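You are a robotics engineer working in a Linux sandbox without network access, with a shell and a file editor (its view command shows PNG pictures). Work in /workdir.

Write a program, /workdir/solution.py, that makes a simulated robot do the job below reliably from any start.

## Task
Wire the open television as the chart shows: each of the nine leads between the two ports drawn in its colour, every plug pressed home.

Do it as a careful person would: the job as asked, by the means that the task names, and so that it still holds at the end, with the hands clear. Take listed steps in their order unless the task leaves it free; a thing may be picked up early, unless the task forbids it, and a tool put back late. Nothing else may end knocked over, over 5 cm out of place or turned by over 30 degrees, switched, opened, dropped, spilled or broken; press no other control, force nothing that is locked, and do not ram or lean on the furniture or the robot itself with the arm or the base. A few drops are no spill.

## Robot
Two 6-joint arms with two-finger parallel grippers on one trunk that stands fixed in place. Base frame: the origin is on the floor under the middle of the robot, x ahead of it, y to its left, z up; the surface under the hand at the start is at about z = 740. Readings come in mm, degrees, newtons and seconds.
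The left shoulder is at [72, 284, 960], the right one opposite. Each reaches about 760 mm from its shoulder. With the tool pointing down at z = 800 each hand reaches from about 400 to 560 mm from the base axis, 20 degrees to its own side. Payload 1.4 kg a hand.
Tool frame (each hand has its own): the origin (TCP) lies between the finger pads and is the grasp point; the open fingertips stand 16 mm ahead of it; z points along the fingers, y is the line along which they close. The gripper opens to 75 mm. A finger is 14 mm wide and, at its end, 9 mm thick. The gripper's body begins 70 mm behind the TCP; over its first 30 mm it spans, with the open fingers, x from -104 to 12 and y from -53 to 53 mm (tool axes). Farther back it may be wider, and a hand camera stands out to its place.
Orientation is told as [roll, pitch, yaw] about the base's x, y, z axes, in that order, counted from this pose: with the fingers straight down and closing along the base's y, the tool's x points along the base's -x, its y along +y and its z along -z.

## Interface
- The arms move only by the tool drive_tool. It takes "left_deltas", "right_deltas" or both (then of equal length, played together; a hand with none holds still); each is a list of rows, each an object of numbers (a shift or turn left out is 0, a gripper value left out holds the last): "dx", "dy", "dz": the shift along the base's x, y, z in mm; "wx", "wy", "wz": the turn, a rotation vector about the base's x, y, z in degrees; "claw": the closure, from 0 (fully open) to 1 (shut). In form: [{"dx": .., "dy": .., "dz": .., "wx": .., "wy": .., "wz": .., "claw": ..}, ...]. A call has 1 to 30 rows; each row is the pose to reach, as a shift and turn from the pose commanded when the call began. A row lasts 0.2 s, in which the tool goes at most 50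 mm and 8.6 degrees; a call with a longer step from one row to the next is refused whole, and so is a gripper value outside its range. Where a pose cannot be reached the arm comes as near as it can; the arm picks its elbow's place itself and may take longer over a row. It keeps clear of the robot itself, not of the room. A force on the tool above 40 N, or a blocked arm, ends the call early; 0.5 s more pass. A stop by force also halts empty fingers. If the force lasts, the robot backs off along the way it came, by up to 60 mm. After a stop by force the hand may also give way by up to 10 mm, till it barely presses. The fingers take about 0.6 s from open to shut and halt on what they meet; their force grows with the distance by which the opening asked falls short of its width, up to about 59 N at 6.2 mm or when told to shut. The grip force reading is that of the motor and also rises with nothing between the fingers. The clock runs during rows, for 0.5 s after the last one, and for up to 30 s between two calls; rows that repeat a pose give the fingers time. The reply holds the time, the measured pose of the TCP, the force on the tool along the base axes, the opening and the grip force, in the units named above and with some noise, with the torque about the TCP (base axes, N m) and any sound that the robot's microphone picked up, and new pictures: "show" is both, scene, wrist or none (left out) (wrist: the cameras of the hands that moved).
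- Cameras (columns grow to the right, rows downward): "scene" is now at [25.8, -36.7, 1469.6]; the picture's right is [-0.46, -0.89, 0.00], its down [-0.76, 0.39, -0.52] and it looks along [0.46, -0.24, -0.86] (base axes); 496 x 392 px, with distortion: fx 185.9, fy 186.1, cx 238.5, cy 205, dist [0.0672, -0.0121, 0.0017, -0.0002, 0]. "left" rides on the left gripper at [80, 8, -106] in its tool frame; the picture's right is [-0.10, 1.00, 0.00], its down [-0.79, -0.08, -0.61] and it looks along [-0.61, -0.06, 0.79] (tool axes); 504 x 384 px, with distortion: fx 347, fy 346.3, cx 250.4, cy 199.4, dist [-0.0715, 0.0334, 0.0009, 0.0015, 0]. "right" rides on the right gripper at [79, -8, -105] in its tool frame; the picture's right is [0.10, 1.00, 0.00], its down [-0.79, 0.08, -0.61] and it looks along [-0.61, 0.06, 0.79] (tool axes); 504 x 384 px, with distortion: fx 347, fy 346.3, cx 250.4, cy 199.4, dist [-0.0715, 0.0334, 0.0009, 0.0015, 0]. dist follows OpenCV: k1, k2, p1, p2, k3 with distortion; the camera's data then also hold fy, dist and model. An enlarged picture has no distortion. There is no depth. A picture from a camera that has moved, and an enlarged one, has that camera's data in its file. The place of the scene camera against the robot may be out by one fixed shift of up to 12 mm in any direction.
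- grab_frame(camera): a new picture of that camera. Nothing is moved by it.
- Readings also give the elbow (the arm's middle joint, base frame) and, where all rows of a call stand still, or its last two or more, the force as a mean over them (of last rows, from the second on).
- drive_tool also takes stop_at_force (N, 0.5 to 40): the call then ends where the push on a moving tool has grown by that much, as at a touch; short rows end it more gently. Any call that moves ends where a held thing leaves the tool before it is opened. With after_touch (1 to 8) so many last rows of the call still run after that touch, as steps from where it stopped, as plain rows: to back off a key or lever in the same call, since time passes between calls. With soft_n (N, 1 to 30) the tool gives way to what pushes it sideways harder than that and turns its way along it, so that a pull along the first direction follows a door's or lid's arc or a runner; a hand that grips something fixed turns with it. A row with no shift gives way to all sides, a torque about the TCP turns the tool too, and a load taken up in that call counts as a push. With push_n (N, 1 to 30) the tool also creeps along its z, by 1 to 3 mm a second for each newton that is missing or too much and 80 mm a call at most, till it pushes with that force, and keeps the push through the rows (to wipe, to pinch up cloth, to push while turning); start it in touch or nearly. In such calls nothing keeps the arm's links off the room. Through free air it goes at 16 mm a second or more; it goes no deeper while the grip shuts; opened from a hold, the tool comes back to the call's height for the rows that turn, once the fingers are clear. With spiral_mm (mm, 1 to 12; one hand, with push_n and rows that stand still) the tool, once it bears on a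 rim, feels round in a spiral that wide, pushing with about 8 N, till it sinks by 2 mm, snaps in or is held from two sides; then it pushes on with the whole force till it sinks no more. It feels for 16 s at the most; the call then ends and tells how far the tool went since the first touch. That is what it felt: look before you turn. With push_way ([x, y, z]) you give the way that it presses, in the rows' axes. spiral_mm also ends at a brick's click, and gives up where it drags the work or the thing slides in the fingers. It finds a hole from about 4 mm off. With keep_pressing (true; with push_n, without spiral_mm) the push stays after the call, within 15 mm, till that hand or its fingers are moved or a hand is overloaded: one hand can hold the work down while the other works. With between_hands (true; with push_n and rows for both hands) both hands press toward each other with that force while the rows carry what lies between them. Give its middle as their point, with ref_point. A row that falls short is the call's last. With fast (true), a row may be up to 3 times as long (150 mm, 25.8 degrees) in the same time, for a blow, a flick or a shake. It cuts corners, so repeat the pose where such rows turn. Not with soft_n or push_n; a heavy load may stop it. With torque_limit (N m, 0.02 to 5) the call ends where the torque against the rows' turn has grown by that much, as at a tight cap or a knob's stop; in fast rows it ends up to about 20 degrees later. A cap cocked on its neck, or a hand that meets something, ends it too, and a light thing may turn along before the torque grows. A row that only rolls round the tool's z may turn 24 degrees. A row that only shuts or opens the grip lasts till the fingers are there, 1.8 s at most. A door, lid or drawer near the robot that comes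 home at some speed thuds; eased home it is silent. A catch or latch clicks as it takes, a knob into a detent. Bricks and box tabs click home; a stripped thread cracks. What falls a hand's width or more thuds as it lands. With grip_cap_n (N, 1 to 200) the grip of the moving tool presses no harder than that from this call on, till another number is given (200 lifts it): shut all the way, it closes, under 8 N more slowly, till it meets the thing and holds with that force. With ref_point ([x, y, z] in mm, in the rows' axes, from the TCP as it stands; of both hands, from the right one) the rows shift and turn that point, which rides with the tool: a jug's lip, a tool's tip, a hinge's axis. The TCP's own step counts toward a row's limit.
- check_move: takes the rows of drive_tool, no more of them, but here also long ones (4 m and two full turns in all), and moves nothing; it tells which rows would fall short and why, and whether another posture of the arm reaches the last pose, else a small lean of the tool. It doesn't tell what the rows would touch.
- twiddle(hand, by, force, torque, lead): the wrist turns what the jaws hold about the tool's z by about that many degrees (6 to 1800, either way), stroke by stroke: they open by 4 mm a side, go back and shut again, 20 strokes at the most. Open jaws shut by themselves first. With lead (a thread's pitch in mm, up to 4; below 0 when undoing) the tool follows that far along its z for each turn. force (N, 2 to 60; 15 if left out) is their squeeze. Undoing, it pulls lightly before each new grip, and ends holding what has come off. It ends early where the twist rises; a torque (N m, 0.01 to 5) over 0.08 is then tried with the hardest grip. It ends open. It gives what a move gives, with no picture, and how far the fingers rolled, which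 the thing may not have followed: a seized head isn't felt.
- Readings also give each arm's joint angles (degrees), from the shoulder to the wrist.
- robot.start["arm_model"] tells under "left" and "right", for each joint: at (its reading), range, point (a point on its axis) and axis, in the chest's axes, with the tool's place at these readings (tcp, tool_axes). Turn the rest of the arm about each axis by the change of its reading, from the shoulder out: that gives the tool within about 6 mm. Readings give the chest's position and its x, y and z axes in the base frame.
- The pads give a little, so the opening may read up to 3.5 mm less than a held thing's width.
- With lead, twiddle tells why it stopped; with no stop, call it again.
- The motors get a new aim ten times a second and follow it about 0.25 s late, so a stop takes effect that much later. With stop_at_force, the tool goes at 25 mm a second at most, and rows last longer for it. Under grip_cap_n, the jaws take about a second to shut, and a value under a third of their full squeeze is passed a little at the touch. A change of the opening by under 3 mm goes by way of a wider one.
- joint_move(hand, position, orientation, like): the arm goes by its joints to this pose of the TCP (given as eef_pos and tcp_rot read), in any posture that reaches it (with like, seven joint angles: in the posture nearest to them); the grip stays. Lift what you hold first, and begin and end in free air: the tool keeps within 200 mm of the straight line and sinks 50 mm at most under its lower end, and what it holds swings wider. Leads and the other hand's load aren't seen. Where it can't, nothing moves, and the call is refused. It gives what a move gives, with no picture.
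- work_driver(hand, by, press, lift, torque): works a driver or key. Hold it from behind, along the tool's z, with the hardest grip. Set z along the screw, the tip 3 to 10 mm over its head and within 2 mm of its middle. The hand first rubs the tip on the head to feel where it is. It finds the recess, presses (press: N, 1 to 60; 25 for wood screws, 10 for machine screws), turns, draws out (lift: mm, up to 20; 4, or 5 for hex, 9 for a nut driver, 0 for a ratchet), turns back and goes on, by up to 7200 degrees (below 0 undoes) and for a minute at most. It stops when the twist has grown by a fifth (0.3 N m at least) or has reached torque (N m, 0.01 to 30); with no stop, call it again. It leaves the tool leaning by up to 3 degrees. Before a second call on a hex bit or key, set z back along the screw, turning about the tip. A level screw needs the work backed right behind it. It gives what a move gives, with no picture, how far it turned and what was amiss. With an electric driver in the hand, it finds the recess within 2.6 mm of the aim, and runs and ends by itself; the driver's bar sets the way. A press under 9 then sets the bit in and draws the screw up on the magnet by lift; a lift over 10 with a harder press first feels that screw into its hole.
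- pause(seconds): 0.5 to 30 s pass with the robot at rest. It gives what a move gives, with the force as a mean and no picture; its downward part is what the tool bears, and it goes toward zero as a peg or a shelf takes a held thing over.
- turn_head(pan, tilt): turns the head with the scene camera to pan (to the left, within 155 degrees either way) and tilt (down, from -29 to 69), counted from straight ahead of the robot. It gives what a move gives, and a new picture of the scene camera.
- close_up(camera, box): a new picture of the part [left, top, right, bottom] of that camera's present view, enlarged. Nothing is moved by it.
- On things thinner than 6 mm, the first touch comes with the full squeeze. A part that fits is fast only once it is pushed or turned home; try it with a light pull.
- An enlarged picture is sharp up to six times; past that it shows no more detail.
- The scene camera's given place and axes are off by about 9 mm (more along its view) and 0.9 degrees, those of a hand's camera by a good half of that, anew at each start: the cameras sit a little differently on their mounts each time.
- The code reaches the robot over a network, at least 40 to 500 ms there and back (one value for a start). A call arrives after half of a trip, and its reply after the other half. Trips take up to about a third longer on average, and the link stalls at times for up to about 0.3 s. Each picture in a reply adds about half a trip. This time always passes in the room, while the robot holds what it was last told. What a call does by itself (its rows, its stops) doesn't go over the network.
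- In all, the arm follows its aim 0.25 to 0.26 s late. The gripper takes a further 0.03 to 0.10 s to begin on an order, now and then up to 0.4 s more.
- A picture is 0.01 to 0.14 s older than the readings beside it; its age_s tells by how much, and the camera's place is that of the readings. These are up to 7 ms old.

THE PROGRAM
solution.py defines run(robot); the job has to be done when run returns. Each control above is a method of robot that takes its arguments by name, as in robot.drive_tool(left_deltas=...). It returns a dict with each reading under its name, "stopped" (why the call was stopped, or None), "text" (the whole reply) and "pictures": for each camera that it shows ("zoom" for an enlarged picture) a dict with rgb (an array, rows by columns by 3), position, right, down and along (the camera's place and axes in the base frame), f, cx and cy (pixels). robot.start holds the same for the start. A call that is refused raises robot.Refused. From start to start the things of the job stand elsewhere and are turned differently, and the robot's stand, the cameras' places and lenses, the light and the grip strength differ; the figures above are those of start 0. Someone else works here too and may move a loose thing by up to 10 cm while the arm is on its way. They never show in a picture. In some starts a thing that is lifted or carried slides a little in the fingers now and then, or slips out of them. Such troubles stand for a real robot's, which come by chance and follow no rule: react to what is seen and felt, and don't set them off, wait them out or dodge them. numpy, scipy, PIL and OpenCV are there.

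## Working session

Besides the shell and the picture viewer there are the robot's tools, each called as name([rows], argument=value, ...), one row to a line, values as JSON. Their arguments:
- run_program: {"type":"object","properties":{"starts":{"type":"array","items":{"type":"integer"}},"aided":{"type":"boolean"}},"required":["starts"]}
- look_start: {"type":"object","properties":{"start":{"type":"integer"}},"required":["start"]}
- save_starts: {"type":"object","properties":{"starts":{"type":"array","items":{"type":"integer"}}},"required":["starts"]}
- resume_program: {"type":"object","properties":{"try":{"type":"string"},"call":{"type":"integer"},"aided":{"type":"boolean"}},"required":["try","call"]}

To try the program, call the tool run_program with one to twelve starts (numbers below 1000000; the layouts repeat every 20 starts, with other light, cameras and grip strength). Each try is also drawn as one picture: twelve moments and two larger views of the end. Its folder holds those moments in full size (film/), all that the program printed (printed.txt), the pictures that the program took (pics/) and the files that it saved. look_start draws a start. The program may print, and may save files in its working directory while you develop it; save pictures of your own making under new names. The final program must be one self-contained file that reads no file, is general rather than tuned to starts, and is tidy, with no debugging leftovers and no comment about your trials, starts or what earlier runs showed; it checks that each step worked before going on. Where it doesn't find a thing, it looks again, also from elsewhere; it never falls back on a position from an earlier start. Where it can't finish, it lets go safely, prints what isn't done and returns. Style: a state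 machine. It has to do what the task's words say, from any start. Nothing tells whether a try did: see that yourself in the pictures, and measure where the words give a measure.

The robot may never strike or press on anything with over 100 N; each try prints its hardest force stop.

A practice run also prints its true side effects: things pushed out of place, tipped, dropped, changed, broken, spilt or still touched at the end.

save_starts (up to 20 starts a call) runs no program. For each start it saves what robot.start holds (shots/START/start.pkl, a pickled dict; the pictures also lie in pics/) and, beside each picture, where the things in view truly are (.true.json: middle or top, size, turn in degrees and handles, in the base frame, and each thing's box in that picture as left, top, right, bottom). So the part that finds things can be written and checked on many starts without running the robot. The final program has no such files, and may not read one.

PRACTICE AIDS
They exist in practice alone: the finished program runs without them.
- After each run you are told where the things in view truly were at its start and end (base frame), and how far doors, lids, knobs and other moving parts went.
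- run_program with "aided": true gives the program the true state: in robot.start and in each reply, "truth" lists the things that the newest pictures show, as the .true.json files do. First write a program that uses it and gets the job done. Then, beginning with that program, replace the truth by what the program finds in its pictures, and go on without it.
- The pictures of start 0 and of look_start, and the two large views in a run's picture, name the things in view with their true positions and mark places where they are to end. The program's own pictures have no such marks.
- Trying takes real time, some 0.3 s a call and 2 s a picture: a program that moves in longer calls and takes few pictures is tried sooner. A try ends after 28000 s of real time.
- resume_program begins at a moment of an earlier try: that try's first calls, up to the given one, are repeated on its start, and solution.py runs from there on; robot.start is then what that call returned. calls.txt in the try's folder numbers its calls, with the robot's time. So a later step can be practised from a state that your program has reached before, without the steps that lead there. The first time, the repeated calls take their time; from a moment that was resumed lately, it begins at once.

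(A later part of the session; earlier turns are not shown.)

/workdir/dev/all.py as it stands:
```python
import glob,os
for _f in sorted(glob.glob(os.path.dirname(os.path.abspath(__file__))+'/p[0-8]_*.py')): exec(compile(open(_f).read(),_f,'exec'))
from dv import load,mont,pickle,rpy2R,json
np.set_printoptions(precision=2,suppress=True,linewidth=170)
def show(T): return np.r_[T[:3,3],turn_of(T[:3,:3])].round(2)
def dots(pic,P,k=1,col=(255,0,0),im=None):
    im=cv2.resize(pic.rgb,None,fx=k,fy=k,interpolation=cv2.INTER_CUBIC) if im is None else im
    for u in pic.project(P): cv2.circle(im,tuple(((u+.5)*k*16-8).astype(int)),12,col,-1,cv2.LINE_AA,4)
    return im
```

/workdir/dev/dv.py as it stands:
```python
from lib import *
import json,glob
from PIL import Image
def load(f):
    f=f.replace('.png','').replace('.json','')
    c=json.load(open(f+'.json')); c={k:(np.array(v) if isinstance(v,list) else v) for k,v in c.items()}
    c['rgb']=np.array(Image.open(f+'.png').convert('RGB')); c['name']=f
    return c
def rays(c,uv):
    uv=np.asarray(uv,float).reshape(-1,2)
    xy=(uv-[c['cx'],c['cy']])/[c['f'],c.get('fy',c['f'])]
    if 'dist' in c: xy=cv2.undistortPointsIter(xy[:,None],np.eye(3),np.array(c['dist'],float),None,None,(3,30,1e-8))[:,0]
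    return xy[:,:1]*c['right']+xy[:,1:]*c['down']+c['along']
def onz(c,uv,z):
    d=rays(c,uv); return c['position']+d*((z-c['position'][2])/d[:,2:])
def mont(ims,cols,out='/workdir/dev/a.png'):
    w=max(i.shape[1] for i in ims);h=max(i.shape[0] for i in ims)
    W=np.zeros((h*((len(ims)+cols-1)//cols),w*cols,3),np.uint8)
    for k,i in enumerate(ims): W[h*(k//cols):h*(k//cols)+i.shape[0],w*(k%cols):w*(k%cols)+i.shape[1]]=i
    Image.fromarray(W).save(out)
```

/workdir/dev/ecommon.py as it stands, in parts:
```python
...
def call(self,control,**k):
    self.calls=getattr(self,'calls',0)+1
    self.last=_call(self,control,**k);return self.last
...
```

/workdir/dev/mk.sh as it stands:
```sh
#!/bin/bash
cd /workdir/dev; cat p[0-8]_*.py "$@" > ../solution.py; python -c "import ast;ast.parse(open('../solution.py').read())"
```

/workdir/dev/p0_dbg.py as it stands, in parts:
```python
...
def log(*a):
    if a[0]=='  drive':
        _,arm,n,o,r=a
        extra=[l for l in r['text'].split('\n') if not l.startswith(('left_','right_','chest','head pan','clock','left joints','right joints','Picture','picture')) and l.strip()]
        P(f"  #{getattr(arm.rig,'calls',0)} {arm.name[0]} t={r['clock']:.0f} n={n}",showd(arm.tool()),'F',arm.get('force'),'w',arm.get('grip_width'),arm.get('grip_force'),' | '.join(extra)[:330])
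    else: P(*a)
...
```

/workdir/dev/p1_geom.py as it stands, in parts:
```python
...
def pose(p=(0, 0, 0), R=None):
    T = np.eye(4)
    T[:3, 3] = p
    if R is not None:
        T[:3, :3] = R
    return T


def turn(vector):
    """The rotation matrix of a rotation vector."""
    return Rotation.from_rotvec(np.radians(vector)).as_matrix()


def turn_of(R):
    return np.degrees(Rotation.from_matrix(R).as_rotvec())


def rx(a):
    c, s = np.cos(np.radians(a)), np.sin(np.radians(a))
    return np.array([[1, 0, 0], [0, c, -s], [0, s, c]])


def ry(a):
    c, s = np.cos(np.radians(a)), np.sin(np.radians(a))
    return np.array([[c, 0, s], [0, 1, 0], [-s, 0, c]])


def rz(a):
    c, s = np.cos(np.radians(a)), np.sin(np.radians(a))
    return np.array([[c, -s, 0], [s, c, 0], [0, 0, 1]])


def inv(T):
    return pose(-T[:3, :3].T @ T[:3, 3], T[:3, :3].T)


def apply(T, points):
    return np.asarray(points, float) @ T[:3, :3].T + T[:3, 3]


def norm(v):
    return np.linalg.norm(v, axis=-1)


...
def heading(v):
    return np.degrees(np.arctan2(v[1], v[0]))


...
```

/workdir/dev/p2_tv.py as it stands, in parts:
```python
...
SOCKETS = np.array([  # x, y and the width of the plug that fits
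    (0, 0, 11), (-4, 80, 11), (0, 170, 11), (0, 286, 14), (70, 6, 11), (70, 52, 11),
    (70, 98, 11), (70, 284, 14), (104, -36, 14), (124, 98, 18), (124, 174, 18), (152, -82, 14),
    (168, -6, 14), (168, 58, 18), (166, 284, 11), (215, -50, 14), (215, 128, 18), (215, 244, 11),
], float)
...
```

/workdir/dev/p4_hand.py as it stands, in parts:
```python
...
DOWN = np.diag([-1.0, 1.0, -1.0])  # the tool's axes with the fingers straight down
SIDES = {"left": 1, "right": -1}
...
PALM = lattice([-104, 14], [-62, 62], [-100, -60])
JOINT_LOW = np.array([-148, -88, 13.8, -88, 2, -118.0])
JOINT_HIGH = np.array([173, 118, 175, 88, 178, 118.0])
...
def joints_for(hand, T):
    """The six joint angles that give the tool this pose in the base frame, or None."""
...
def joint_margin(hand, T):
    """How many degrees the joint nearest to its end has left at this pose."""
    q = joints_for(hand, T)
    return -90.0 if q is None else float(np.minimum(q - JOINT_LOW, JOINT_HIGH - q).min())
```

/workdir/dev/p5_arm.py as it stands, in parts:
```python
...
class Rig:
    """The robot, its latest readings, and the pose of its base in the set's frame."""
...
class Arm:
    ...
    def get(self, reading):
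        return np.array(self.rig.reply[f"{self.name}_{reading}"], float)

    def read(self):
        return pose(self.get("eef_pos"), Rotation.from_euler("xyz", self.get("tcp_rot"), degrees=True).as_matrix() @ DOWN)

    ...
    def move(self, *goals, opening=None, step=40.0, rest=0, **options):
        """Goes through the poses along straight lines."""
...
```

View /workdir/dev/a.png

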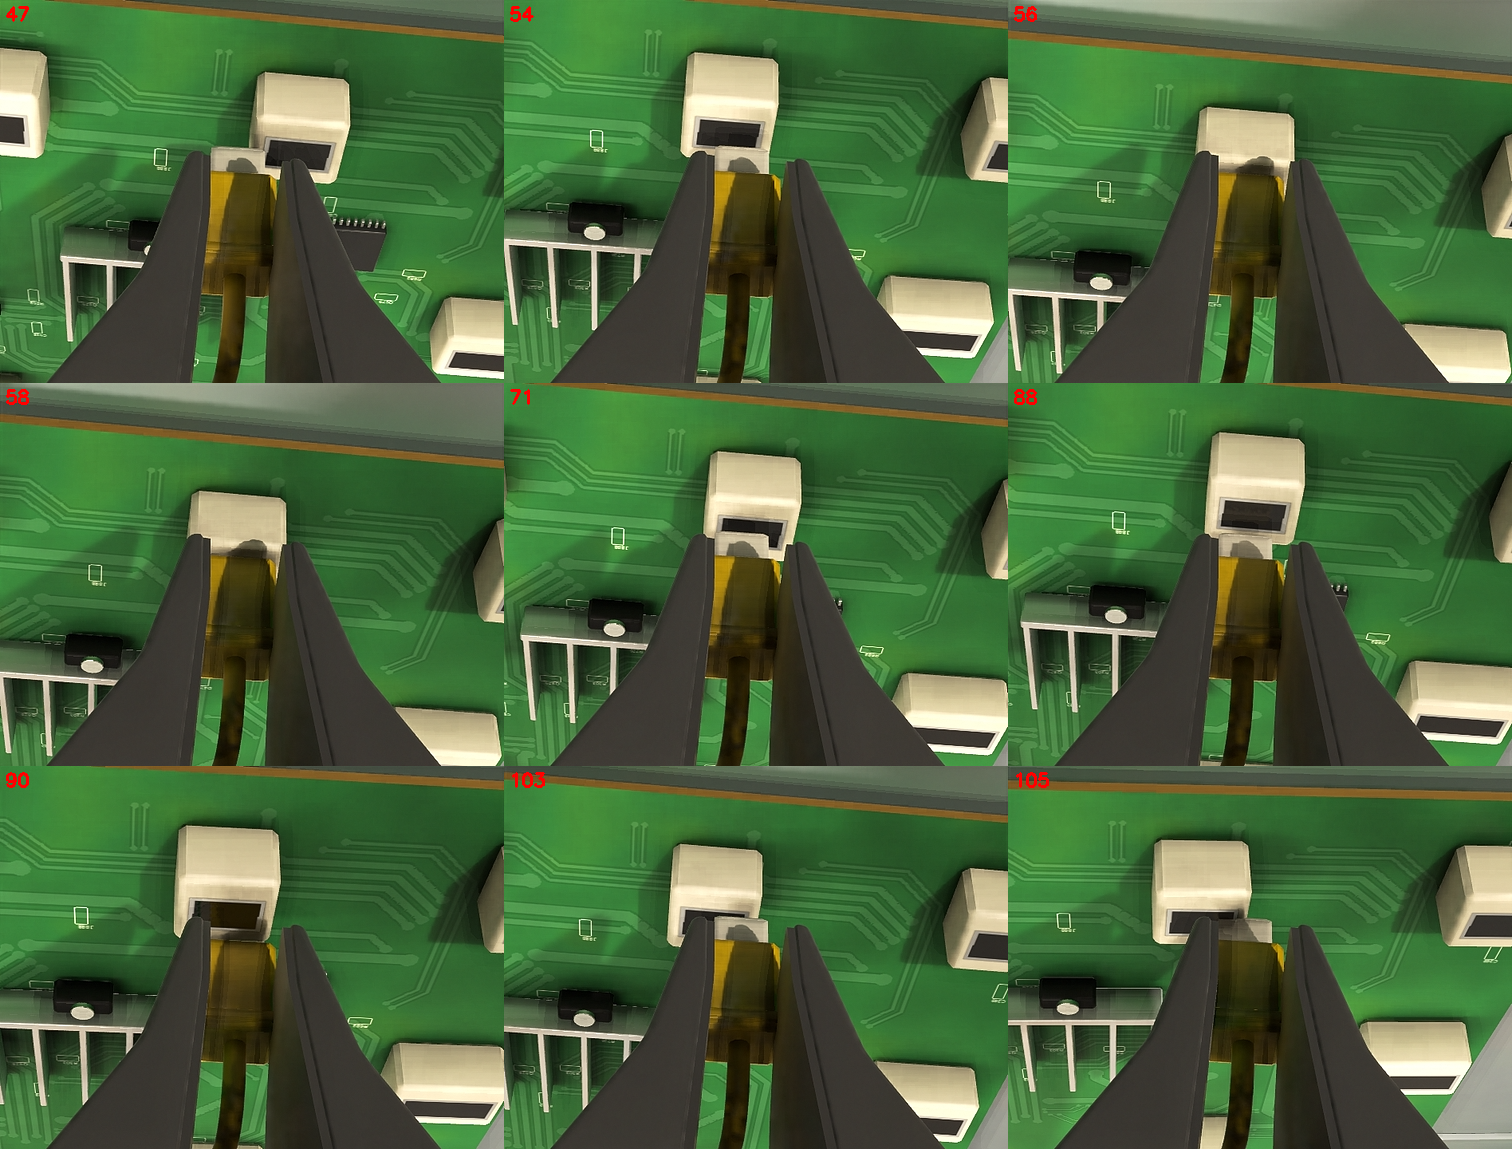

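```bash
cd /workdir/dev; cat >> p4_hand.py <<'E'


def pose_at(hand, q):
    """The tool's pose in the base frame at these joint angles."""
    s = SIDES[hand]
    yaw, pitch = rz(-s * q[0]), ry(q[1] + q[2] + q[3] - 180)
    R = yaw @ pitch @ rx(s * (q[4] - 90)) @ rz(s * q[5]) @ DOWN
    wrist = [20, 0, 0] + ry(q[1]) @ ([0, 0, 264] + ry(q[2]) @ [-60, 0, 245]) - pitch @ [0, 0, 74]
    return pose(yaw @ wrist + [60, 300 * s, 960] + 166.3 * R[:, 2] + 44 * R[:, 0], R)
E
cat > t.py <<'E'
from all import *
for h in ('left','right'):
    T=pose([330,50,830],rz(10)@ry(-15)@rx(5)@DOWN)
    print(show(inv(T)@pose_at(h,joints_for(h,T))))
    st=pickle.load(open('/workdir/shots/3/start.pkl','rb'))
    q=np.delete(st[h+'_joint angles'],2);print(q,pose_at(h,q)[:3,3],st[h+'_eef_pos'])
E
python t.py
cat > e15.py <<'E'
def run(robot):
    import pickle
    rig=Rig(robot);L,R=rig.arms['left'],rig.arms['right']
    D=[]
    C={a.name:a.read() for a in (L,R)}
    def rows(arm,Ts,tag,**o):
        c=C[arm.name]
        rs=[dict(zip(("dx","dy","dz","wx","wy","wz"),map(float,np.r_[T[:3,3]-c[:3,3],turn_of(T[:3,:3]@c[:3,:3].T)]))) for T in Ts]
        r=rig.call('drive_tool',**{arm.name+'_deltas':rs},**o);C[arm.name]=Ts[-1]
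        if 'reach' in r['text'] or r['stopped']: log(r['text'])
        D.append((tag,arm.name,Ts[-1],arm.read(),np.delete(arm.get('joint angles'),2),arm.get('force'),r['clock']))
    def line(arm,G,tag):
        c=C[arm.name];d=G[:3,3]-c[:3,3];w=turn_of(G[:3,:3]@c[:3,:3].T);n=int(max(norm(d)/40,norm(w)/7))+1
        rows(arm,[pose(c[:3,3]+k/n*d,turn(k/n*w)@c[:3,:3]) for k in range(1,n+1)],tag)
    line(L,pose([300,250,1000],DOWN),'park');line(L,pose([100,580,1000],DOWN),'park')
    rng=np.random.default_rng(0)
    for G in (pose([350,20,860],ry(-15)@DOWN),pose([270,-250,820],ry(15)@DOWN)):
        line(R,G,'go');q0=joints_for('right',G)
        for k in range(3):
            rig.call('pause',seconds=1.0);D.append(('pause','right',G,R.read(),np.delete(R.get('joint angles'),2),R.get('force'),rig.reply['clock']))
        for a in list(np.arange(0,2.01,.2))+list(np.arange(1.8,-2.01,-.2))+list(np.arange(-1.8,0.01,.2)):
            rows(R,[pose_at('right',q0+a*np.array([1,-1,1,-1,1,1]))],'stair')
        for amp,n,hold in ((1.6,10,1),(1.6,7,2),(0,1,1)):
            for k in range(6):
                line(R,pose_at('right',q0+rng.choice([-2.,2],6)),'away');line(R,G,'back')
                rows(R,[pose_at('right',q0+amp*(1-j/n)*(-1)**j*np.array([1,-1,1,-1,1,1])) for j in range(n+1) for _ in range(hold)],f'dither{amp}_{hold}')
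    pickle.dump(D,open('data.pkl','wb'))
E
./mk.sh e15.py
```

```text
[-0. -0. -0.  0. -0. -0.]
[50.3 29.4 70.  80.3 89.5 50.1] [271.9  -10.35 969.04] [271.7, -10.3, 969.0]
[-0.  0. -0. -0. -0.  0.]
[-15.6  -4.9 112.2  72.8  89.7 -16.1] [ 255.86 -366.45  967.18] [256.0, -366.7, 967.2]
```

run_program(starts=[11], aided=true)

```text
start 11: the program ran to its end; ended at 288 s after 200 calls; force stops 0; side effects: none; picture: runs/022_start11/film.png
truly, at the start (base frame, mm): yellow lead middle [401.0, -225.0, 746.0]; yellow plug middle [289.0, -212.0, 748.0], turned -97.0 degrees; yellow plug middle [513.0, -239.0, 748.0], turned -97.0 degrees; blue lead middle [397.0, -260.0, 746.0]; blue plug middle [284.0, -246.0, 748.0], turned -97.0 degrees; blue plug middle [509.0, -274.0, 748.0], turned -97.0 degrees; brown lead middle [392.0, -295.0, 746.0]; brown plug middle [280.0, -281.0, 748.0], turned -97.0 degrees; brown plug middle [505.0, -308.0, 748.0], turned -97.0 degrees; green lead middle [388.0, -329.0, 746.0]; green plug middle [276.0, -316.0, 748.0], turned -97.0 degrees; green plug middle [500.0, -343.0, 748.0], turned -97.0 degrees; white lead middle [384.0, -364.0, 746.0]; white plug middle [272.0, -351.0, 748.0], turned -97.0 degrees; white plug middle [496.0, -378.0, 748.0], turned -97.0 degrees; pink lead middle [380.0, -399.0, 746.0]
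truly, at the end (base frame, mm): yellow lead middle [401.0, -225.0, 746.0]; yellow plug middle [289.0, -212.0, 748.0], turned -97.0 degrees; blue lead middle [397.0, -260.0, 746.0]; blue plug middle [284.0, -246.0, 748.0], turned -97.0 degrees; blue plug middle [509.0, -274.0, 748.0], turned -97.0 degrees; brown lead middle [392.0, -295.0, 746.0]; brown plug middle [280.0, -281.0, 748.0], turned -97.0 degrees; brown plug middle [505.0, -308.0, 748.0], turned -97.0 degrees; green lead middle [388.0, -329.0, 746.0]; green plug middle [276.0, -316.0, 748.0], turned -97.0 degrees; green plug middle [500.0, -343.0, 748.0], turned -97.0 degrees; white lead middle [384.0, -364.0, 746.0]; white plug middle [272.0, -351.0, 748.0], turned -97.0 degrees; white plug middle [496.0, -378.0, 748.0], turned -97.0 degrees; pink lead middle [380.0, -399.0, 746.0]; pink plug middle [268.0, -385.0, 748.0], turned -97.0 degrees
```

```bash
cd /workdir/dev; cat ../runs/022_start11/log.txt | head; cat > t.py <<'E'
from all import *
D=pickle.load(open('../runs/022_start11/data.pkl','rb'))
for tag,h,C,M,q,F,t in D:
    if tag in('away','back'): continue
    qc=joints_for(h,C);qm=joints_for(h,M)
    print(tag[:11].ljust(11),'%5.1f'%t,'%6.1f'%qc[0],(qm-qc).round(2),(M[:3,3]-C[:3,3]).round(1))
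E
python t.py | awk 'NR<68 || NR>108'
```

```text
park          3.4   10.0 [ 0.47  0.21 -0.02 -0.55  0.27  0.47] [ 2.2 -2.  -1.2]
park          6.3  -73.3 [ 0.45 -0.32  0.43 -0.06  0.51  0.45] [ 0.3 -1.8  0. ]
go            9.4   47.9 [-0.32 -0.37  0.59  0.2  -0.3  -0.33] [-1.2 -3.8  0. ]
pause        11.2   47.9 [-0.21 -0.29  0.53  0.04 -0.29 -0.34] [-1.2 -2.6 -0.3]
pause        13.1   47.9 [-0.21 -0.29  0.53  0.04 -0.29 -0.34] [-1.2 -2.6 -0.3]
pause        14.9   47.9 [-0.2  -0.27  0.5   0.05 -0.29 -0.33] [-1.2 -2.5 -0.3]
stair        15.9   47.9 [-0.2  -0.27  0.5   0.05 -0.29 -0.33] [-1.2 -2.5 -0.3]
stair        16.9   48.1 [-0.21 -0.21  0.46 -0.16 -0.16 -0.42] [-0.2 -2.1 -0.5]
stair        18.0   48.3 [-0.28  0.03  0.17  0.12 -0.34 -0.49] [-0.2 -2.2 -1. ]
stair        19.1   48.5 [-0.33  0.24  0.    0.1  -0.29 -0.19] [ 0.6 -1.8 -1.8]
stair        20.1   48.7 [-0.15  0.41 -0.2   0.26 -0.15 -0.14] [ 0.  -1.1 -2.1]
stair        21.1   48.9 [-0.28  0.57 -0.35  0.45 -0.34 -0.27] [ 0.2 -1.7 -2.7]
stair        22.2   49.1 [-0.3   0.45 -0.2  -0.04 -0.33 -0.44] [ 1.3 -0.8 -2.3]
stair        23.3   49.3 [-0.31  0.63 -0.45  0.26 -0.49 -0.45] [ 0.8 -0.7 -2.6]
stair        24.3   49.5 [-0.29  0.89 -0.7   0.58 -0.31 -0.12] [ 0.8 -1.  -3.4]
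stair        25.4   49.7 [-0.12  0.55 -0.42  0.28 -0.19 -0.1 ] [ 0.4 -0.2 -2.1]
stair        26.6   49.9 [-0.19  0.67 -0.47  0.44 -0.36 -0.17] [ 0.  -0.7 -2.8]
stair        27.6   49.7 [-0.15  0.43 -0.09  0.21 -0.2  -0.09] [-0.3 -1.3 -2.7]
stair        28.7   49.5 [-0.11  0.13  0.26  0.01 -0.09  0.06] [-0.7 -1.6 -2.1]
stair        29.7   49.3 [ 0.15 -0.1   0.47 -0.08  0.19  0.34] [-1.8 -0.9 -1.4]
stair        30.8   49.1 [ 0.26 -0.3   0.61 -0.24  0.37  0.44] [-1.8 -0.5 -0.5]
stair        31.9   48.9 [ 0.11 -0.44  0.73 -0.42  0.16  0.41] [-1.2 -0.5  0. ]
stair        32.9   48.7 [ 0.04 -0.38  0.44 -0.32  0.15 -0.01] [-0.2 -0.4  0.8]
stair        33.9   48.5 [ 0.05 -0.36  0.33 -0.18  0.04  0.15] [-0.5 -0.   1.1]
stair        34.9   48.3 [ 0.2  -0.48  0.35 -0.22  0.29  0.31] [-0.6  0.5  1.9]
stair        36.1   48.1 [ 0.34 -0.24  0.1  -0.06  0.25  0.15] [-1.3  1.5  1.3]
stair        37.3   47.9 [ 0.13 -0.21  0.08 -0.07  0.08 -0.01] [-0.4  0.7  1.2]
stair        38.4   47.7 [ 0.25 -0.29  0.12 -0.09  0.28  0.23] [-0.6  1.1  1.6]
stair        39.4   47.5 [ 0.09 -0.46  0.38 -0.3   0.15  0.2 ] [-0.2  0.3  1.7]
stair        40.5   47.3 [ 0.23 -0.61  0.55 -0.46  0.39  0.26] [-0.4  0.7  2.1]
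stair        41.5   47.1 [ 0.1  -0.21  0.17  0.04  0.3   0.27] [-0.4 -0.4  0.7]
stair        42.5   46.9 [ 0.16 -0.5   0.49 -0.23  0.48  0.32] [-0.4 -0.5  1.4]
stair        43.6   46.7 [ 0.18 -0.37  0.37 -0.19  0.37  0.  ] [-0.6 -0.3  1. ]
stair        44.7   46.5 [ 0.19 -0.25  0.16 -0.1   0.34  0.15] [-0.4  0.4  1.1]
stair        45.7   46.3 [ 0.07 -0.11  0.02 -0.04  0.22  0.18] [0.3 0.3 0.7]
stair        46.8   46.1 [ 0.21 -0.35  0.24 -0.26  0.39  0.21] [-0.   0.7  1.4]
stair        48.0   45.9 [ 0.11 -0.35  0.35 -0.38  0.35  0.25] [0.4 0.3 1. ]
stair        49.0   46.1 [-0.04 -0.15  0.06 -0.09  0.16  0.09] [ 0.8 -0.3  0.8]
stair        50.1   46.3 [-0.16 -0.11  0.1  -0.11 -0.04 -0.14] [ 0.9 -0.7  0.3]
stair        51.1   46.5 [-0.28  0.1  -0.11  0.1  -0.23 -0.27] [ 1.  -1.2 -0.2]
stair        52.2   46.7 [-0.13  0.27 -0.27  0.26 -0.04 -0.22] [ 0.5 -0.9 -0.8]
stair        53.2   46.9 [-0.29  0.39  0.03 -0.16 -0.3  -0.42] [ 0.8 -1.3 -2.9]
stair        54.3   47.1 [-0.16  0.52 -0.15  0.06 -0.25 -0.4 ] [ 0.1 -0.9 -3.1]
stair        55.4   47.3 [-0.3   0.71 -0.34  0.26 -0.44 -0.53] [ 0.3 -1.4 -3.6]
stair        56.4   47.5 [-0.25  0.43 -0.22  0.12 -0.3  -0.1 ] [ 0.7 -0.8 -2.1]
stair        57.5   47.7 [-0.14  0.26  0.03  0.14 -0.18 -0.11] [-0.4 -1.3 -2. ]
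stair        58.5   47.9 [-0.27  0.48 -0.16  0.32 -0.37 -0.24] [-0.2 -1.8 -2.8]
dither1.6_1  63.6   47.9 [ 0.09 -0.18  0.22  0.11 -0.01  0.02] [-1.4 -0.5  0.3]
dither1.6_1  68.8   47.9 [-0.07 -0.24  0.18 -0.01 -0.06  0.02] [-0.1 -0.6  0.9]
dither1.6_1  74.0   47.9 [ 0.09  0.21 -0.31  0.33  0.08  0.13] [-0.4  0.3 -0.2]
dither1.6_1  79.4   47.9 [ 0.02  0.18 -0.17  0.11 -0.02 -0.05] [-0.1  0.2 -0.6]
dither1.6_1  84.5   47.9 [-0.08  0.1  -0.16  0.33 -0.02 -0.02] [-0.1 -0.9 -0.1]
dither1.6_1  89.7   47.9 [ 0.12 -0.09  0.22 -0.11  0.02  0.12] [-1.   0.2 -0.3]
dither1.6_2  95.8   47.9 [ 0.12 -0.06  0.08 -0.09 -0.06  0.01] [-0.8  0.8  0.1]
dither1.6_2 102.0   47.9 [ 0.01  0.02 -0.14  0.    0.17  0.08] [0.8 0.3 0.5]
dither1.6_2 108.3   47.9 [ 0.06 -0.02  0.36 -0.19 -0.14  0.09] [-1.4 -0.2 -1.4]
dither1.6_2 114.6   47.9 [ 0.09 -0.1   0.2  -0.01  0.08  0.1 ] [-0.9 -0.3 -0.2]
dither1.6_2 121.0   47.9 [-0.1   0.12 -0.04  0.   -0.2  -0.27] [ 0.1 -0.3 -0.7]
dither1.6_2 127.4   47.9 [ 0.04  0.11 -0.08  0.03 -0.08 -0.05] [-0.3  0.4 -0.4]
dither0_1   130.8   47.9 [-0.03 -0.28  0.11  0.41 -0.19  0.21] [-1.5 -1.   1.4]
dither0_1   134.1   47.9 [ 0.18 -0.58  0.2   0.65 -0.3  -0.35] [-3.6 -0.9  3.1]
dither0_1   137.5   47.9 [ 0.15  0.48  0.03  0.13  0.18 -0.31] [-1.5 -1.  -3.6]
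dither0_1   140.8   47.9 [-0.08  0.97 -0.84  0.38  0.32  0.41] [ 2.   0.2 -3.3]
dither0_1   144.1   47.9 [-0.2  -0.18 -0.54  0.39 -0.16  0.13] [1.8 0.6 3.6]
dither0_1   147.6   47.9 [-0.23 -0.21 -0.13  0.38 -0.24 -0.12] [ 0.4 -1.2  2. ]
go          150.0    9.6 [ 0.5  -0.12 -0.18 -0.52 -0.04  0.71] [ 3.   3.1 -0.2]
pause       151.8    9.6 [ 0.47 -0.1  -0.21 -0.49  0.04  0.78] [ 3.1  2.8 -0.2]
stair       197.7    9.4 [-0.21  0.47 -0.25  0.23 -0.22 -0.51] [-0.3 -0.6 -0.7]
stair       198.8    9.6 [-0.12  0.12 -0.02  0.19 -0.09 -0.22] [-0.8 -0.5  0. ]
dither1.6_1 203.8    9.6 [ 0.06  0.18 -0.15 -0.01  0.06  0.16] [ 0.6  0.3 -0.4]
dither1.6_1 209.1    9.6 [ 0.03  0.16 -0.07  0.01 -0.02  0.02] [-0.   0.2 -0.4]
dither1.6_1 214.3    9.6 [-0.08  0.12 -0.1   0.1   0.12  0.21] [ 0.1 -0.5 -0.1]
dither1.6_1 219.6    9.6 [-0.04  0.18 -0.07 -0.01 -0.03  0.05] [ 0.1 -0.  -0.5]
dither1.6_1 224.7    9.6 [-0.06  0.14 -0.13  0.1   0.07  0.03] [ 0.2 -0.4 -0.1]
dither1.6_1 229.9    9.6 [ 0.02  0.14 -0.07  0.14  0.03  0.11] [-0.4 -0.  -0.1]
dither1.6_2 236.2    9.6 [ 0.21 -0.2   0.03 -0.12  0.09  0.22] [0.6 0.8 0.4]
dither1.6_2 242.4    9.6 [-0.05  0.33 -0.21 -0.01 -0.   -0.05] [ 0.7 -0.1 -0.8]
dither1.6_2 248.5    9.6 [ 0.01  0.31 -0.25  0.05  0.05  0.11] [ 0.7  0.1 -0.6]
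dither1.6_2 254.7    9.6 [ 0.02  0.07 -0.05  0.09  0.05  0.12] [-0.2 -0.   0. ]
dither1.6_2 260.9    9.6 [0.02 0.07 0.04 0.11 0.04 0.1 ] [-0.8 -0.1 -0.1]
dither1.6_2 266.9    9.6 [-0.    0.22 -0.31  0.3  -0.01 -0.11] [ 0.4 -0.   0.3]
dither0_1   270.8    9.6 [0.31 0.45 0.08 0.32 0.24 0.07] [-3.  -0.  -1.1]
dither0_1   274.4    9.6 [-0.01  0.23 -0.11  0.03  0.25  0.46] [ 0.2 -0.4 -0.6]
dither0_1   277.8    9.6 [-0.21 -0.46  0.49  0.11 -0.4   0.28] [-2.5  0.2  1.1]
dither0_1   281.4    9.6 [-0.31  0.12  0.14 -0.4  -0.27 -0.39] [ 0.5 -0.6 -1.3]
dither0_1   284.8    9.6 [ 0.14  0.41 -0.29  0.31  0.1  -0.26] [-0.3 -0.  -0.4]
dither0_1   288.2    9.6 [-0.02  0.36 -0.14  0.15 -0.19  0.44] [-0.6  0.7 -0.7]cat: ../runs/022_start11/log.txt: No such file or directory
```

```bash
cd /workdir/dev; cat > e16.py <<'E'
def run(robot):
    import pickle,re
    rig=Rig(robot);L,R=rig.arms['left'],rig.arms['right']
    L.move(pose([300,250,1000],DOWN),pose([100,580,1000],DOWN))
    D=[];rng=np.random.default_rng(1)
    def check(arm,Ts):
        c=arm.read()
        rs=[dict(zip(("dx","dy","dz","wx","wy","wz"),map(float,np.r_[T[:3,3]-c[:3,3],turn_of(T[:3,:3]@c[:3,:3].T)]))) for T in Ts]
        return rig.call('check_move',**{arm.name+'_deltas':rs})['text']
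    for k in range(260):
        yaw=rng.choice([0,0,0,45,90,-45,-90,135])+rng.uniform(-10,10);lean=rng.uniform(-35,30);side=rng.choice([0,0,rng.uniform(-15,15)])
        Rm=rz(yaw)@ry(lean)@rx(side)@DOWN
        z=rng.uniform(745,830)
        if k%4==3: p0=np.array([rng.uniform(0,200),-640,z]);d=np.array([0,9.,0])
        else: p0=np.array([400,rng.uniform(-480,60),z]);d=np.array([-9.,0,0])
        if k%4==3: Rm=rz(-rng.choice([45,0,90,135]))@ry(lean)@DOWN
        Ts=[pose(p0+j*d,Rm) for j in range(29)]
        Ts=[T for T in Ts if joint_margin('right',T)>2]
        if len(Ts)<3: continue
        Ts=[pose([0,0,100])@Ts[0]]+Ts
        t=check(R,Ts);D.append((Ts,t))
        if k<12: log(k,len(Ts),t[:600])
    pickle.dump(D,open('data.pkl','wb'))
E
./mk.sh e16.py
```

```text
(no output)
```

run_program(starts=[11], aided=true)

```text
start 11: the program ran to its end; ended at 92 s after 242 calls; force stops 0; side effects: none; picture: runs/023_start11/film.png
truly, at the start (base frame, mm): yellow lead middle [401.0, -225.0, 746.0]; yellow plug middle [289.0, -212.0, 748.0], turned -97.0 degrees; yellow plug middle [513.0, -239.0, 748.0], turned -97.0 degrees; blue lead middle [397.0, -260.0, 746.0]; blue plug middle [284.0, -246.0, 748.0], turned -97.0 degrees; blue plug middle [509.0, -274.0, 748.0], turned -97.0 degrees; brown lead middle [392.0, -295.0, 746.0]; brown plug middle [280.0, -281.0, 748.0], turned -97.0 degrees; brown plug middle [505.0, -308.0, 748.0], turned -97.0 degrees; green lead middle [388.0, -329.0, 746.0]; green plug middle [276.0, -316.0, 748.0], turned -97.0 degrees; green plug middle [500.0, -343.0, 748.0], turned -97.0 degrees; white lead middle [384.0, -364.0, 746.0]; white plug middle [272.0, -351.0, 748.0], turned -97.0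 degrees; white plug middle [496.0, -378.0, 748.0], turned -97.0 degrees; pink lead middle [380.0, -399.0, 746.0]
truly, at the end (base frame, mm): yellow lead middle [401.0, -225.0, 746.0]; yellow plug middle [289.0, -212.0, 748.0], turned -97.0 degrees; yellow plug middle [513.0, -239.0, 748.0], turned -97.0 degrees; blue lead middle [397.0, -260.0, 746.0]; blue plug middle [284.0, -246.0, 748.0], turned -97.0 degrees; blue plug middle [509.0, -274.0, 748.0], turned -97.0 degrees; brown lead middle [392.0, -295.0, 746.0]; brown plug middle [280.0, -281.0, 748.0], turned -97.0 degrees; brown plug middle [505.0, -308.0, 748.0], turned -97.0 degrees; green lead middle [388.0, -329.0, 746.0]; green plug middle [276.0, -316.0, 748.0], turned -97.0 degrees; green plug middle [500.0, -343.0, 748.0], turned -97.0 degrees; white lead middle [384.0, -364.0, 746.0]; white plug middle [272.0, -351.0, 748.0], turned -97.0 degrees; white plug middle [496.0, -378.0, 748.0], turned -97.0 degrees; pink lead middle [380.0, -399.0, 746.0]
```

```bash
cd /workdir/dev; cut -c1-520 ../runs/023_start11/log.txt | head -8
```

```text
  #0 l t=5 n=17 [  98.4  579.1 1002.6    0.4    0.4   -0.1] F [-0.7 -4.1 -2.1] w 74.9 0.2 
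0 24 right hand would fall short: row 20, 21, 22, 23, 24 (row 20: the arm would meet the robot's body; short by 12.0 mm and 0.0 degrees; no clear posture reaches the last pose from here)
1 30 right hand would fall short: row 28, 29, 30 (row 28: the arm would meet the robot's body; short by 9.0 mm and 0.0 degrees; no clear posture reaches the last pose from here)
2 29 right hand would fall short: row 22, 23, 24, 25, 26, 27, 28, 29 (row 22: the arm would meet the robot's body; short by 10.0 mm and 0.0 degrees; no clear posture reaches the last pose from here)
3 30 right hand would fall short: row 25, 26, 27, 28, 29, 30 (row 25: the arm would meet the robot's body; short by 7.0 mm and 0.0 degrees; no clear posture reaches the last pose from here)
4 26 right hand would fall short: row 14, 15, 16, 17, 18, 19, 20, 21, 22, 23, 24, 25, 26 (row 14: the arm would meet the robot's body; short by 12.0 mm and 0.0 degrees; no clear posture reaches the last pose from here)
5 30 right hand would fall short: row 29, 30 (row 29: the arm would meet the robot's body; short by 11.0 mm and 0.0 degrees; no clear posture reaches the last pose from here)
6 30 right hand would fall short: row 22, 23, 24, 25, 26, 27, 28, 29, 30 (row 22: the arm would meet the robot's body; short by 7.0 mm and 0.0 degrees; no clear posture reaches the last pose from here)
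```

```bash
cd /workdir/dev; cat > plate.py <<'E'
from all import *
import re
from scipy.optimize import least_squares
D=pickle.load(open('../runs/023_start11/data.pkl','rb'))
B=[];OK=[]
for Ts,t in D:
    m=re.search(r"\(row (\d+): ([^;]*);",t)
    if not m: OK+=Ts;continue
    k=int(m[1])-1
    if "robot's body" in m[2] and k>=2: B.append(pose((Ts[k][:3,3]+Ts[k-1][:3,3])/2,Ts[k][:3,:3]));OK+=Ts[:k-1]
    else: print(k,m[2],show(Ts[k]@pose(R=DOWN)),joints_for('right',Ts[k]))
B=np.array(B);OK=np.array(OK);print(len(B),len(OK))
pickle.dump((B,OK),open('plate.pkl','wb'))
for T in B[:70]:
    R=T[:3,:3]@DOWN;yaw=heading(R[:,1])-90;lean=np.degrees(np.arctan2(*(rz(-yaw)@R)[[0,2],2]))
    if abs(yaw)<12 and T[1,3]>-430: print(T[:3,3].round(),round(yaw),round(lean),'cam',apply(T,[79,-8,-105]).round())
E
python plate.py
```

```text
0 joint 4 at its end (1 is at the shoulder) [  29.58 -640.    909.01   15.37   15.37  -89.04] [-93.98  46.55  61.96  91.04  91.33  -3.75]
0 joint 4 at its end (1 is at the shoulder) [ 400.   -198.38  903.96    4.22   28.27   -3.08] [ 10.68  59.06  44.85 103.08  80.24  11.48]
0 joint 4 at its end (1 is at the shoulder) [274.    26.93 916.83  -2.16  26.96   8.98] [ 46.52  61.92  35.17 104.97  73.99  34.24]
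0 joint 4 at its end (1 is at the shoulder) [400.    14.27 911.88  -0.12   5.06   2.63] None
0 joint 4 at its end (1 is at the shoulder) [400.   -77.19 915.08  -0.23  17.35   1.52] None
0 joint 4 at its end (1 is at the shoulder) [ 400.   -427.28  921.83    6.37   16.39  -42.14] [-24.88  48.47  54.47  93.49  84.88  16.85]
0 joint 4 at its end (1 is at the shoulder) [391.   -91.41 902.43   4.55  24.03   7.24] [ 25.16  67.01  27.13 106.89  77.26  15.43]
0 joint 4 at its end (1 is at the shoulder) [ 400.   -382.63  887.26   -2.06   29.24   -3.63] [-10.19  60.89  45.75 102.09  96.01  -4.94]
0 joint 4 at its end (1 is at the shoulder) [  55.76 -640.    881.61   20.13   20.13  -88.36] [-90.54  54.16  57.67  93.83  90.23  -0.49]
0 joint 4 at its end (1 is at the shoulder) [400.   -63.31 864.39  -1.35  17.24   8.85] [30.24 70.26 26.2  99.7  83.8  20.44]
0 joint 4 at its end (1 is at the shoulder) [400.   -14.17 903.51  12.5   20.72 -10.46] [28.81 66.86 25.93 97.86 68.18 37.37]
0 joint 4 at its end (1 is at the shoulder) [ 400.   -115.73  925.4    -0.58   15.09    4.36] [24.15 54.3  42.13 97.81 84.95 19.14]
0 joint 4 at its end (1 is at the shoulder) [ 400.   -224.53  845.83   -1.66   28.14    6.61] [11.06 61.69 53.11 93.31 87.96  3.8 ]
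0 joint 4 at its end (1 is at the shoulder) [400.    59.4  894.24 -16.37   8.38 124.93] None
0 joint 4 at its end (1 is at the shoulder) [ 400.   -152.3   872.44   -7.83   20.18   41.94] [ 27.51  57.26  51.46  91.78  95.33 -13.96]
0 joint 4 at its end (1 is at the shoulder) [ 364.   -471.69  921.6    -0.67   29.96    2.51] [-21.36  55.92  47.55 104.31 101.69 -21.03]
0 joint 4 at its end (1 is at the shoulder) [400.   -82.34 892.15 -15.01  16.75  82.75] [ 42.07  56.6   47.54  91.52 103.5  -39.79]
0 joint 4 at its end (1 is at the shoulder) [ 199.96 -631.    905.43   21.13   21.13  -88.19] [-72.56  59.37  43.07 103.43  82.2   15.64]
0 joint 4 at its end (1 is at the shoulder) [ 400.   -370.73  908.88   -1.1    26.34    4.71] [ -7.7   55.29  49.69 100.83  95.51 -11.23]
0 joint 4 at its end (1 is at the shoulder) [ 400.   -111.18  920.01    0.34   13.7    -2.86] [23.64 50.87 49.06 92.38 83.93 25.86]
0 joint 4 at its end (1 is at the shoulder) [400.    36.12 884.54  17.81   9.09 140.03] None
0 joint 4 at its end (1 is at the shoulder) [391.   -29.6  907.83  -6.63  11.62   6.07] None
0 joint 4 at its end (1 is at the shoulder) [ 400.   -400.86  900.95    8.19   20.11  -43.81] [-22.58  49.38  59.42  91.    82.31  20.4 ]
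0 joint 4 at its end (1 is at the shoulder) [364.    42.75 853.8    2.73  18.39  -6.41] None
209 4055
[ 170. -189.  809.] -2 1 cam [  93. -169.  914.]
[ 234. -384.  804.] 5 -24 cam [ 119. -398.  867.]
[ 216. -349.  830.] -3 0 cam [ 138. -336.  935.]
[ 198. -411.  804.] -9 -18 cam [  90. -402.  879.]
[188. -53. 811.] -4 -15 cam [ 85. -54. 892.]
[ 288. -213.  746.] 2 -10 cam [ 191. -220.  836.]
[314. -62. 791.] 2 -31 cam [194. -85. 838.]
[ 242. -331.  806.] 9 -25 cam [ 129. -357.  868.]
[ 234. -309.  820.] -6 -8 cam [ 140. -308.  913.]
[ 224. -290.  779.] -5 -14 cam [ 122. -291.  862.]
[ 188. -133.  813.] -7 -17 cam [  82. -128.  890.]
[314. -77. 767.] 5 -30 cam [195. -96. 819.]
```

```bash
cd /workdir/dev; cat > plate2.py <<'E'
from all import *
from scipy.optimize import least_squares
B,OK=pickle.load(open('plate.pkl','rb'))
def clear(Ts,p,det=False):
    S=np.array([[0,0,8,p[0]],[p[1],-8+p[2],p[3],p[4]],[p[5],p[6],p[7],p[8]],[p[5],-p[6],p[7],p[8]],[p[9],p[10],p[11],p[12]],[p[9],-p[10],p[11],p[12]]])
    P=np.einsum('nij,kj->nki',Ts[:,:3,:3],S[:,:3])+Ts[:,None,:3,3]
    box=norm(np.maximum(abs(P-[50,0,p[13]-20])-[110,p[14],20],0))-S[:,3]
    col=np.hypot(np.maximum(norm(P[...,:2]-[60,-300])-p[15],0),np.maximum(P[...,2]-p[16],0))-S[:,3]
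    c=np.concatenate([box,col],1)
    return (c.min(1),c.argmin(1)) if det else c.min(1)
p0=np.array([15,85,0,-105,30, -5,40,-80,25, -90,40,-80,25, 845,435,45,1000.])
f=lambda p:np.r_[clear(B,p),np.minimum(clear(OK,p),0)*0.5,(p-p0)*0.15]
r=least_squares(f,p0,loss='soft_l1',f_scale=4);p=r.x;print(p.round(0))
c,a=clear(B,p,True);print(np.percentile(c,[0,2,10,50,90,98,100]),np.bincount(a),np.percentile(clear(OK,p),[0,.2,1]))
for T,cc,aa in zip(B,c,a):
    if abs(cc)>10:
        R=T[:3,:3]@DOWN;yaw=heading(R[:,1])-90;lean=np.degrees(np.arctan2(*(rz(-yaw)@R)[[0,2],2]))
        print(round(cc),aa,T[:3,3].round(),round(yaw),round(lean),'cam',apply(T,[79,-8,-105]).round(),joints_for('right',T).round())
E
python plate2.py
```

```text
[   8.   81.   -0. -117.   24.   -3.   48.  -42.   20.  -71.    4.  -54.   62.  850.  430.   55. 1000.]
[-20.89  -7.24  -4.62   0.22   4.88   9.21  19.  ] [ 0 56 59 57 24  2  0 11] [-7.53 -1.22  4.35]
-12 4 [ 260. -201.  827.] -220 0 cam [ 318. -256.  933.] [  36.   -8.  150.   32.   89. -103.]
13 3 [ 198. -411.  804.] -9 -18 cam [  90. -402.  879.] [-41. -13. 159.  18.  80. -31.]
17 1 [  59. -528.  812.] -90 -21 cam [  51. -416.  881.] [-90.  -5. 152.  12.  90.  -0.]
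-21 7 [ 224. -290.  779.] -5 -14 cam [ 122. -291.  862.] [  2.  -5. 162.  10.  91.   7.]
19 1 [  42. -510.  802.] -90 -15 cam [  34. -405.  882.] [-95.  -2. 151.  16.  89.  -5.]
```

```bash
cd /workdir/dev; cat >> p4_hand.py <<'E'


def clearance(hand, T):
    """How far the hand keeps from the robot's own base plate and from the foot of its arm."""
    centres = apply(T, HAND_BALLS[:, :3] * [1, SIDES[hand], 1])
    plate = norm(np.maximum(abs(centres - PLATE_MIDDLE) - PLATE_HALF, 0))
    foot = np.hypot(np.maximum(norm(abs(centres[:, :2] - [60, 0]) - [0, 300]) - 58, 0), np.maximum(centres[:, 2] - 1000, 0))
    return float((np.minimum(plate, foot) - HAND_BALLS[:, 3]).min())
E
python - <<'E'
s=open('p4_hand.py').read()
s=s.replace("JOINT_LOW =","""HAND_BALLS = np.array([(0, 0, 8, 8), (81, 8, -117, 24), (-3, 48, -42, 20), (-3, -48, -42, 20), (-71, 0, -54, 62)], float)
PLATE_MIDDLE, PLATE_HALF = np.array([50, 0, 830]), np.array([110, 432, 20])
JOINT_LOW =""")
open('p4_hand.py','w').write(s)
E
cat > t.py <<'E'
from all import *
L=pickle.load(open('layouts.pkl','rb'))
def rng_(h,T,S,f):
    ok=[l for l in range(-35,36,5) if all(joint_margin(h,G)>3 and clearance(h,G)>8 for G in [T@pose([S[0],S[1],z],rz(f)@ry(l)@DOWN) for z in (5,50)])]
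    return '%3d:%-3d'%(ok[0],ok[-1]) if ok else '   .   '
print(' '*10,' '.join('%3d,%-3d'%(S[0],S[1]) for S in SOCKETS))
for s in (9,4,11,18,1,15,16):
    T=L[s][0]
    for h in ('right','left'):
        if h=='right' and s in(1,15,16): continue
        for f in ((0,) if s not in (1,15,16) else (0,90,-90,180)):
            print('%2d %s %4d '%(s,h[0],f),' '.join(rng_(h,T,S,f) for S in SOCKETS))
E
python t.py
```

```text
             0,0    -4,80    0,170   0,286  70,6    70,52   70,98   70,284 104,-36 124,98  124,174 152,-82 168,-6  168,58  166,284 215,-50 215,128 215,244
 9 r    0  -15:35  -15:35  -15:20     .    -15:35  -15:30  -15:20     .    -25:30  -35:10  -35:-10 -35:25  -35:15  -35:10     .    -35:10  -35:-15    .   
 9 l    0  -15:35  -15:35  -15:35    5:35  -15:25  -15:30  -15:35  -15:35  -25:10  -35:25  -35:30  -35:-10 -35:5   -35:15  -35:25  -35:-15 -35:10  -35:15 
 4 r    0  -15:35  -15:35  -15:20     .    -20:30  -20:25  -20:15     .    -35:25  -35:5   -35:-10 -35:20  -35:10  -35:5      .    -35:5   -35:-20    .   
 4 l    0  -15:35  -15:35  -15:35  -10:35  -20:20  -20:25  -20:30  -20:35  -35:5   -35:20  -35:25  -35:-20 -35:-5  -35:10  -35:25  -35:-25 -35:5   -35:15 
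11 r    0  -20:30  -20:20  -20:0      .    -35:15  -35:10  -35:5      .    -35:15  -35:-10 -35:-30 -35:10  -35:0   -35:-10    .    -35:-5  -35:-35    .   
11 l    0  -20:20  -20:30  -20:35  -20:35  -35:5   -35:10  -35:15  -35:25  -35:-10 -35:5   -35:15  -35:-35 -35:-20 -35:-5  -35:10     .    -35:-10 -35:0  
18 r    0  -15:25  -15:15     .       .    -25:15  -25:5   -20:-5     .    -35:10  -35:-20    .    -35:5   -35:-5  -35:-20    .    -35:-10    .       .   
18 l    0  -15:35  -15:35  -15:35    5:35  -25:30  -25:35  -20:35  -15:35  -35:20  -35:25  -35:30  -35:0   -35:10  -35:15  -35:25  -35:-5  -35:15  -35:15 
 1 l    0  -15:35     .       .       .    -30:35  -15:35   10:35  -15:35  -35:35  -15:35  -15:35  -35:30  -35:30  -35:35  -35:35  -35:20  -35:25  -35:25 
 1 l   90     .       .       .       .       .       .       .    -15:35   30:35     .       .       .      5:35  -15:35  -35:35   10:35  -35:35  -35:35 
 1 l  -90  -15:35     .       .       .    -35:35  -15:35    5:35     .    -35:35  -35:35     .    -35:30  -35:35  -35:35  -10:35  -35:30  -35:35  -25:35 
 1 l  180     .       .       .       .       .       .       .       .     30:35     .       .       .       .       .       .       .       .       .   
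15 l    0  -35:35  -15:35     .     10:35  -35:35  -35:35  -20:35  -20:35  -35:30  -35:30  -15:35  -35:15  -35:20  -35:25  -35:25  -35:10  -35:15  -35:15 
15 l   90   30:30     .       .     15:35   10:35   -5:35  -20:-10 -35:35   25:35  -25:35  -35:35     .      0:35  -20:35  -35:35    5:35  -35:35  -35:35 
15 l  -90  -35:35  -15:35     .       .    -35:35  -35:35  -35:35     .    -35:35  -35:35  -35:35  -35:20  -35:35  -35:35  -20:35  -35:15  -35:35  -35:35 
15 l  180   15:35     .       .       .       .       .       .       .       .       .       .       .       .       .       .       .       .       .   
16 l    0     .       .       .    -10:35   -5:35   35:35     .    -35:35  -20:35  -15:35  -15:35  -35:35  -35:35  -15:35  -35:35  -35:30  -15:30  -35:25 
16 l   90     .       .       .    -15:35     .       .       .    -15:35    0:10     .     -5:35   10:35  -15:35  -35:35  -35:35  -10:35  -35:35  -35:35 
16 l  -90     .       .       .       .     -5:35     .       .       .    -35:35   30:35     .    -35:35  -35:35  -35:35   15:35  -35:35  -35:35   -5:35 
16 l  180     .       .       .       .       .       .       .       .       .       .       .       .       .       .       .       .       .       .   
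```

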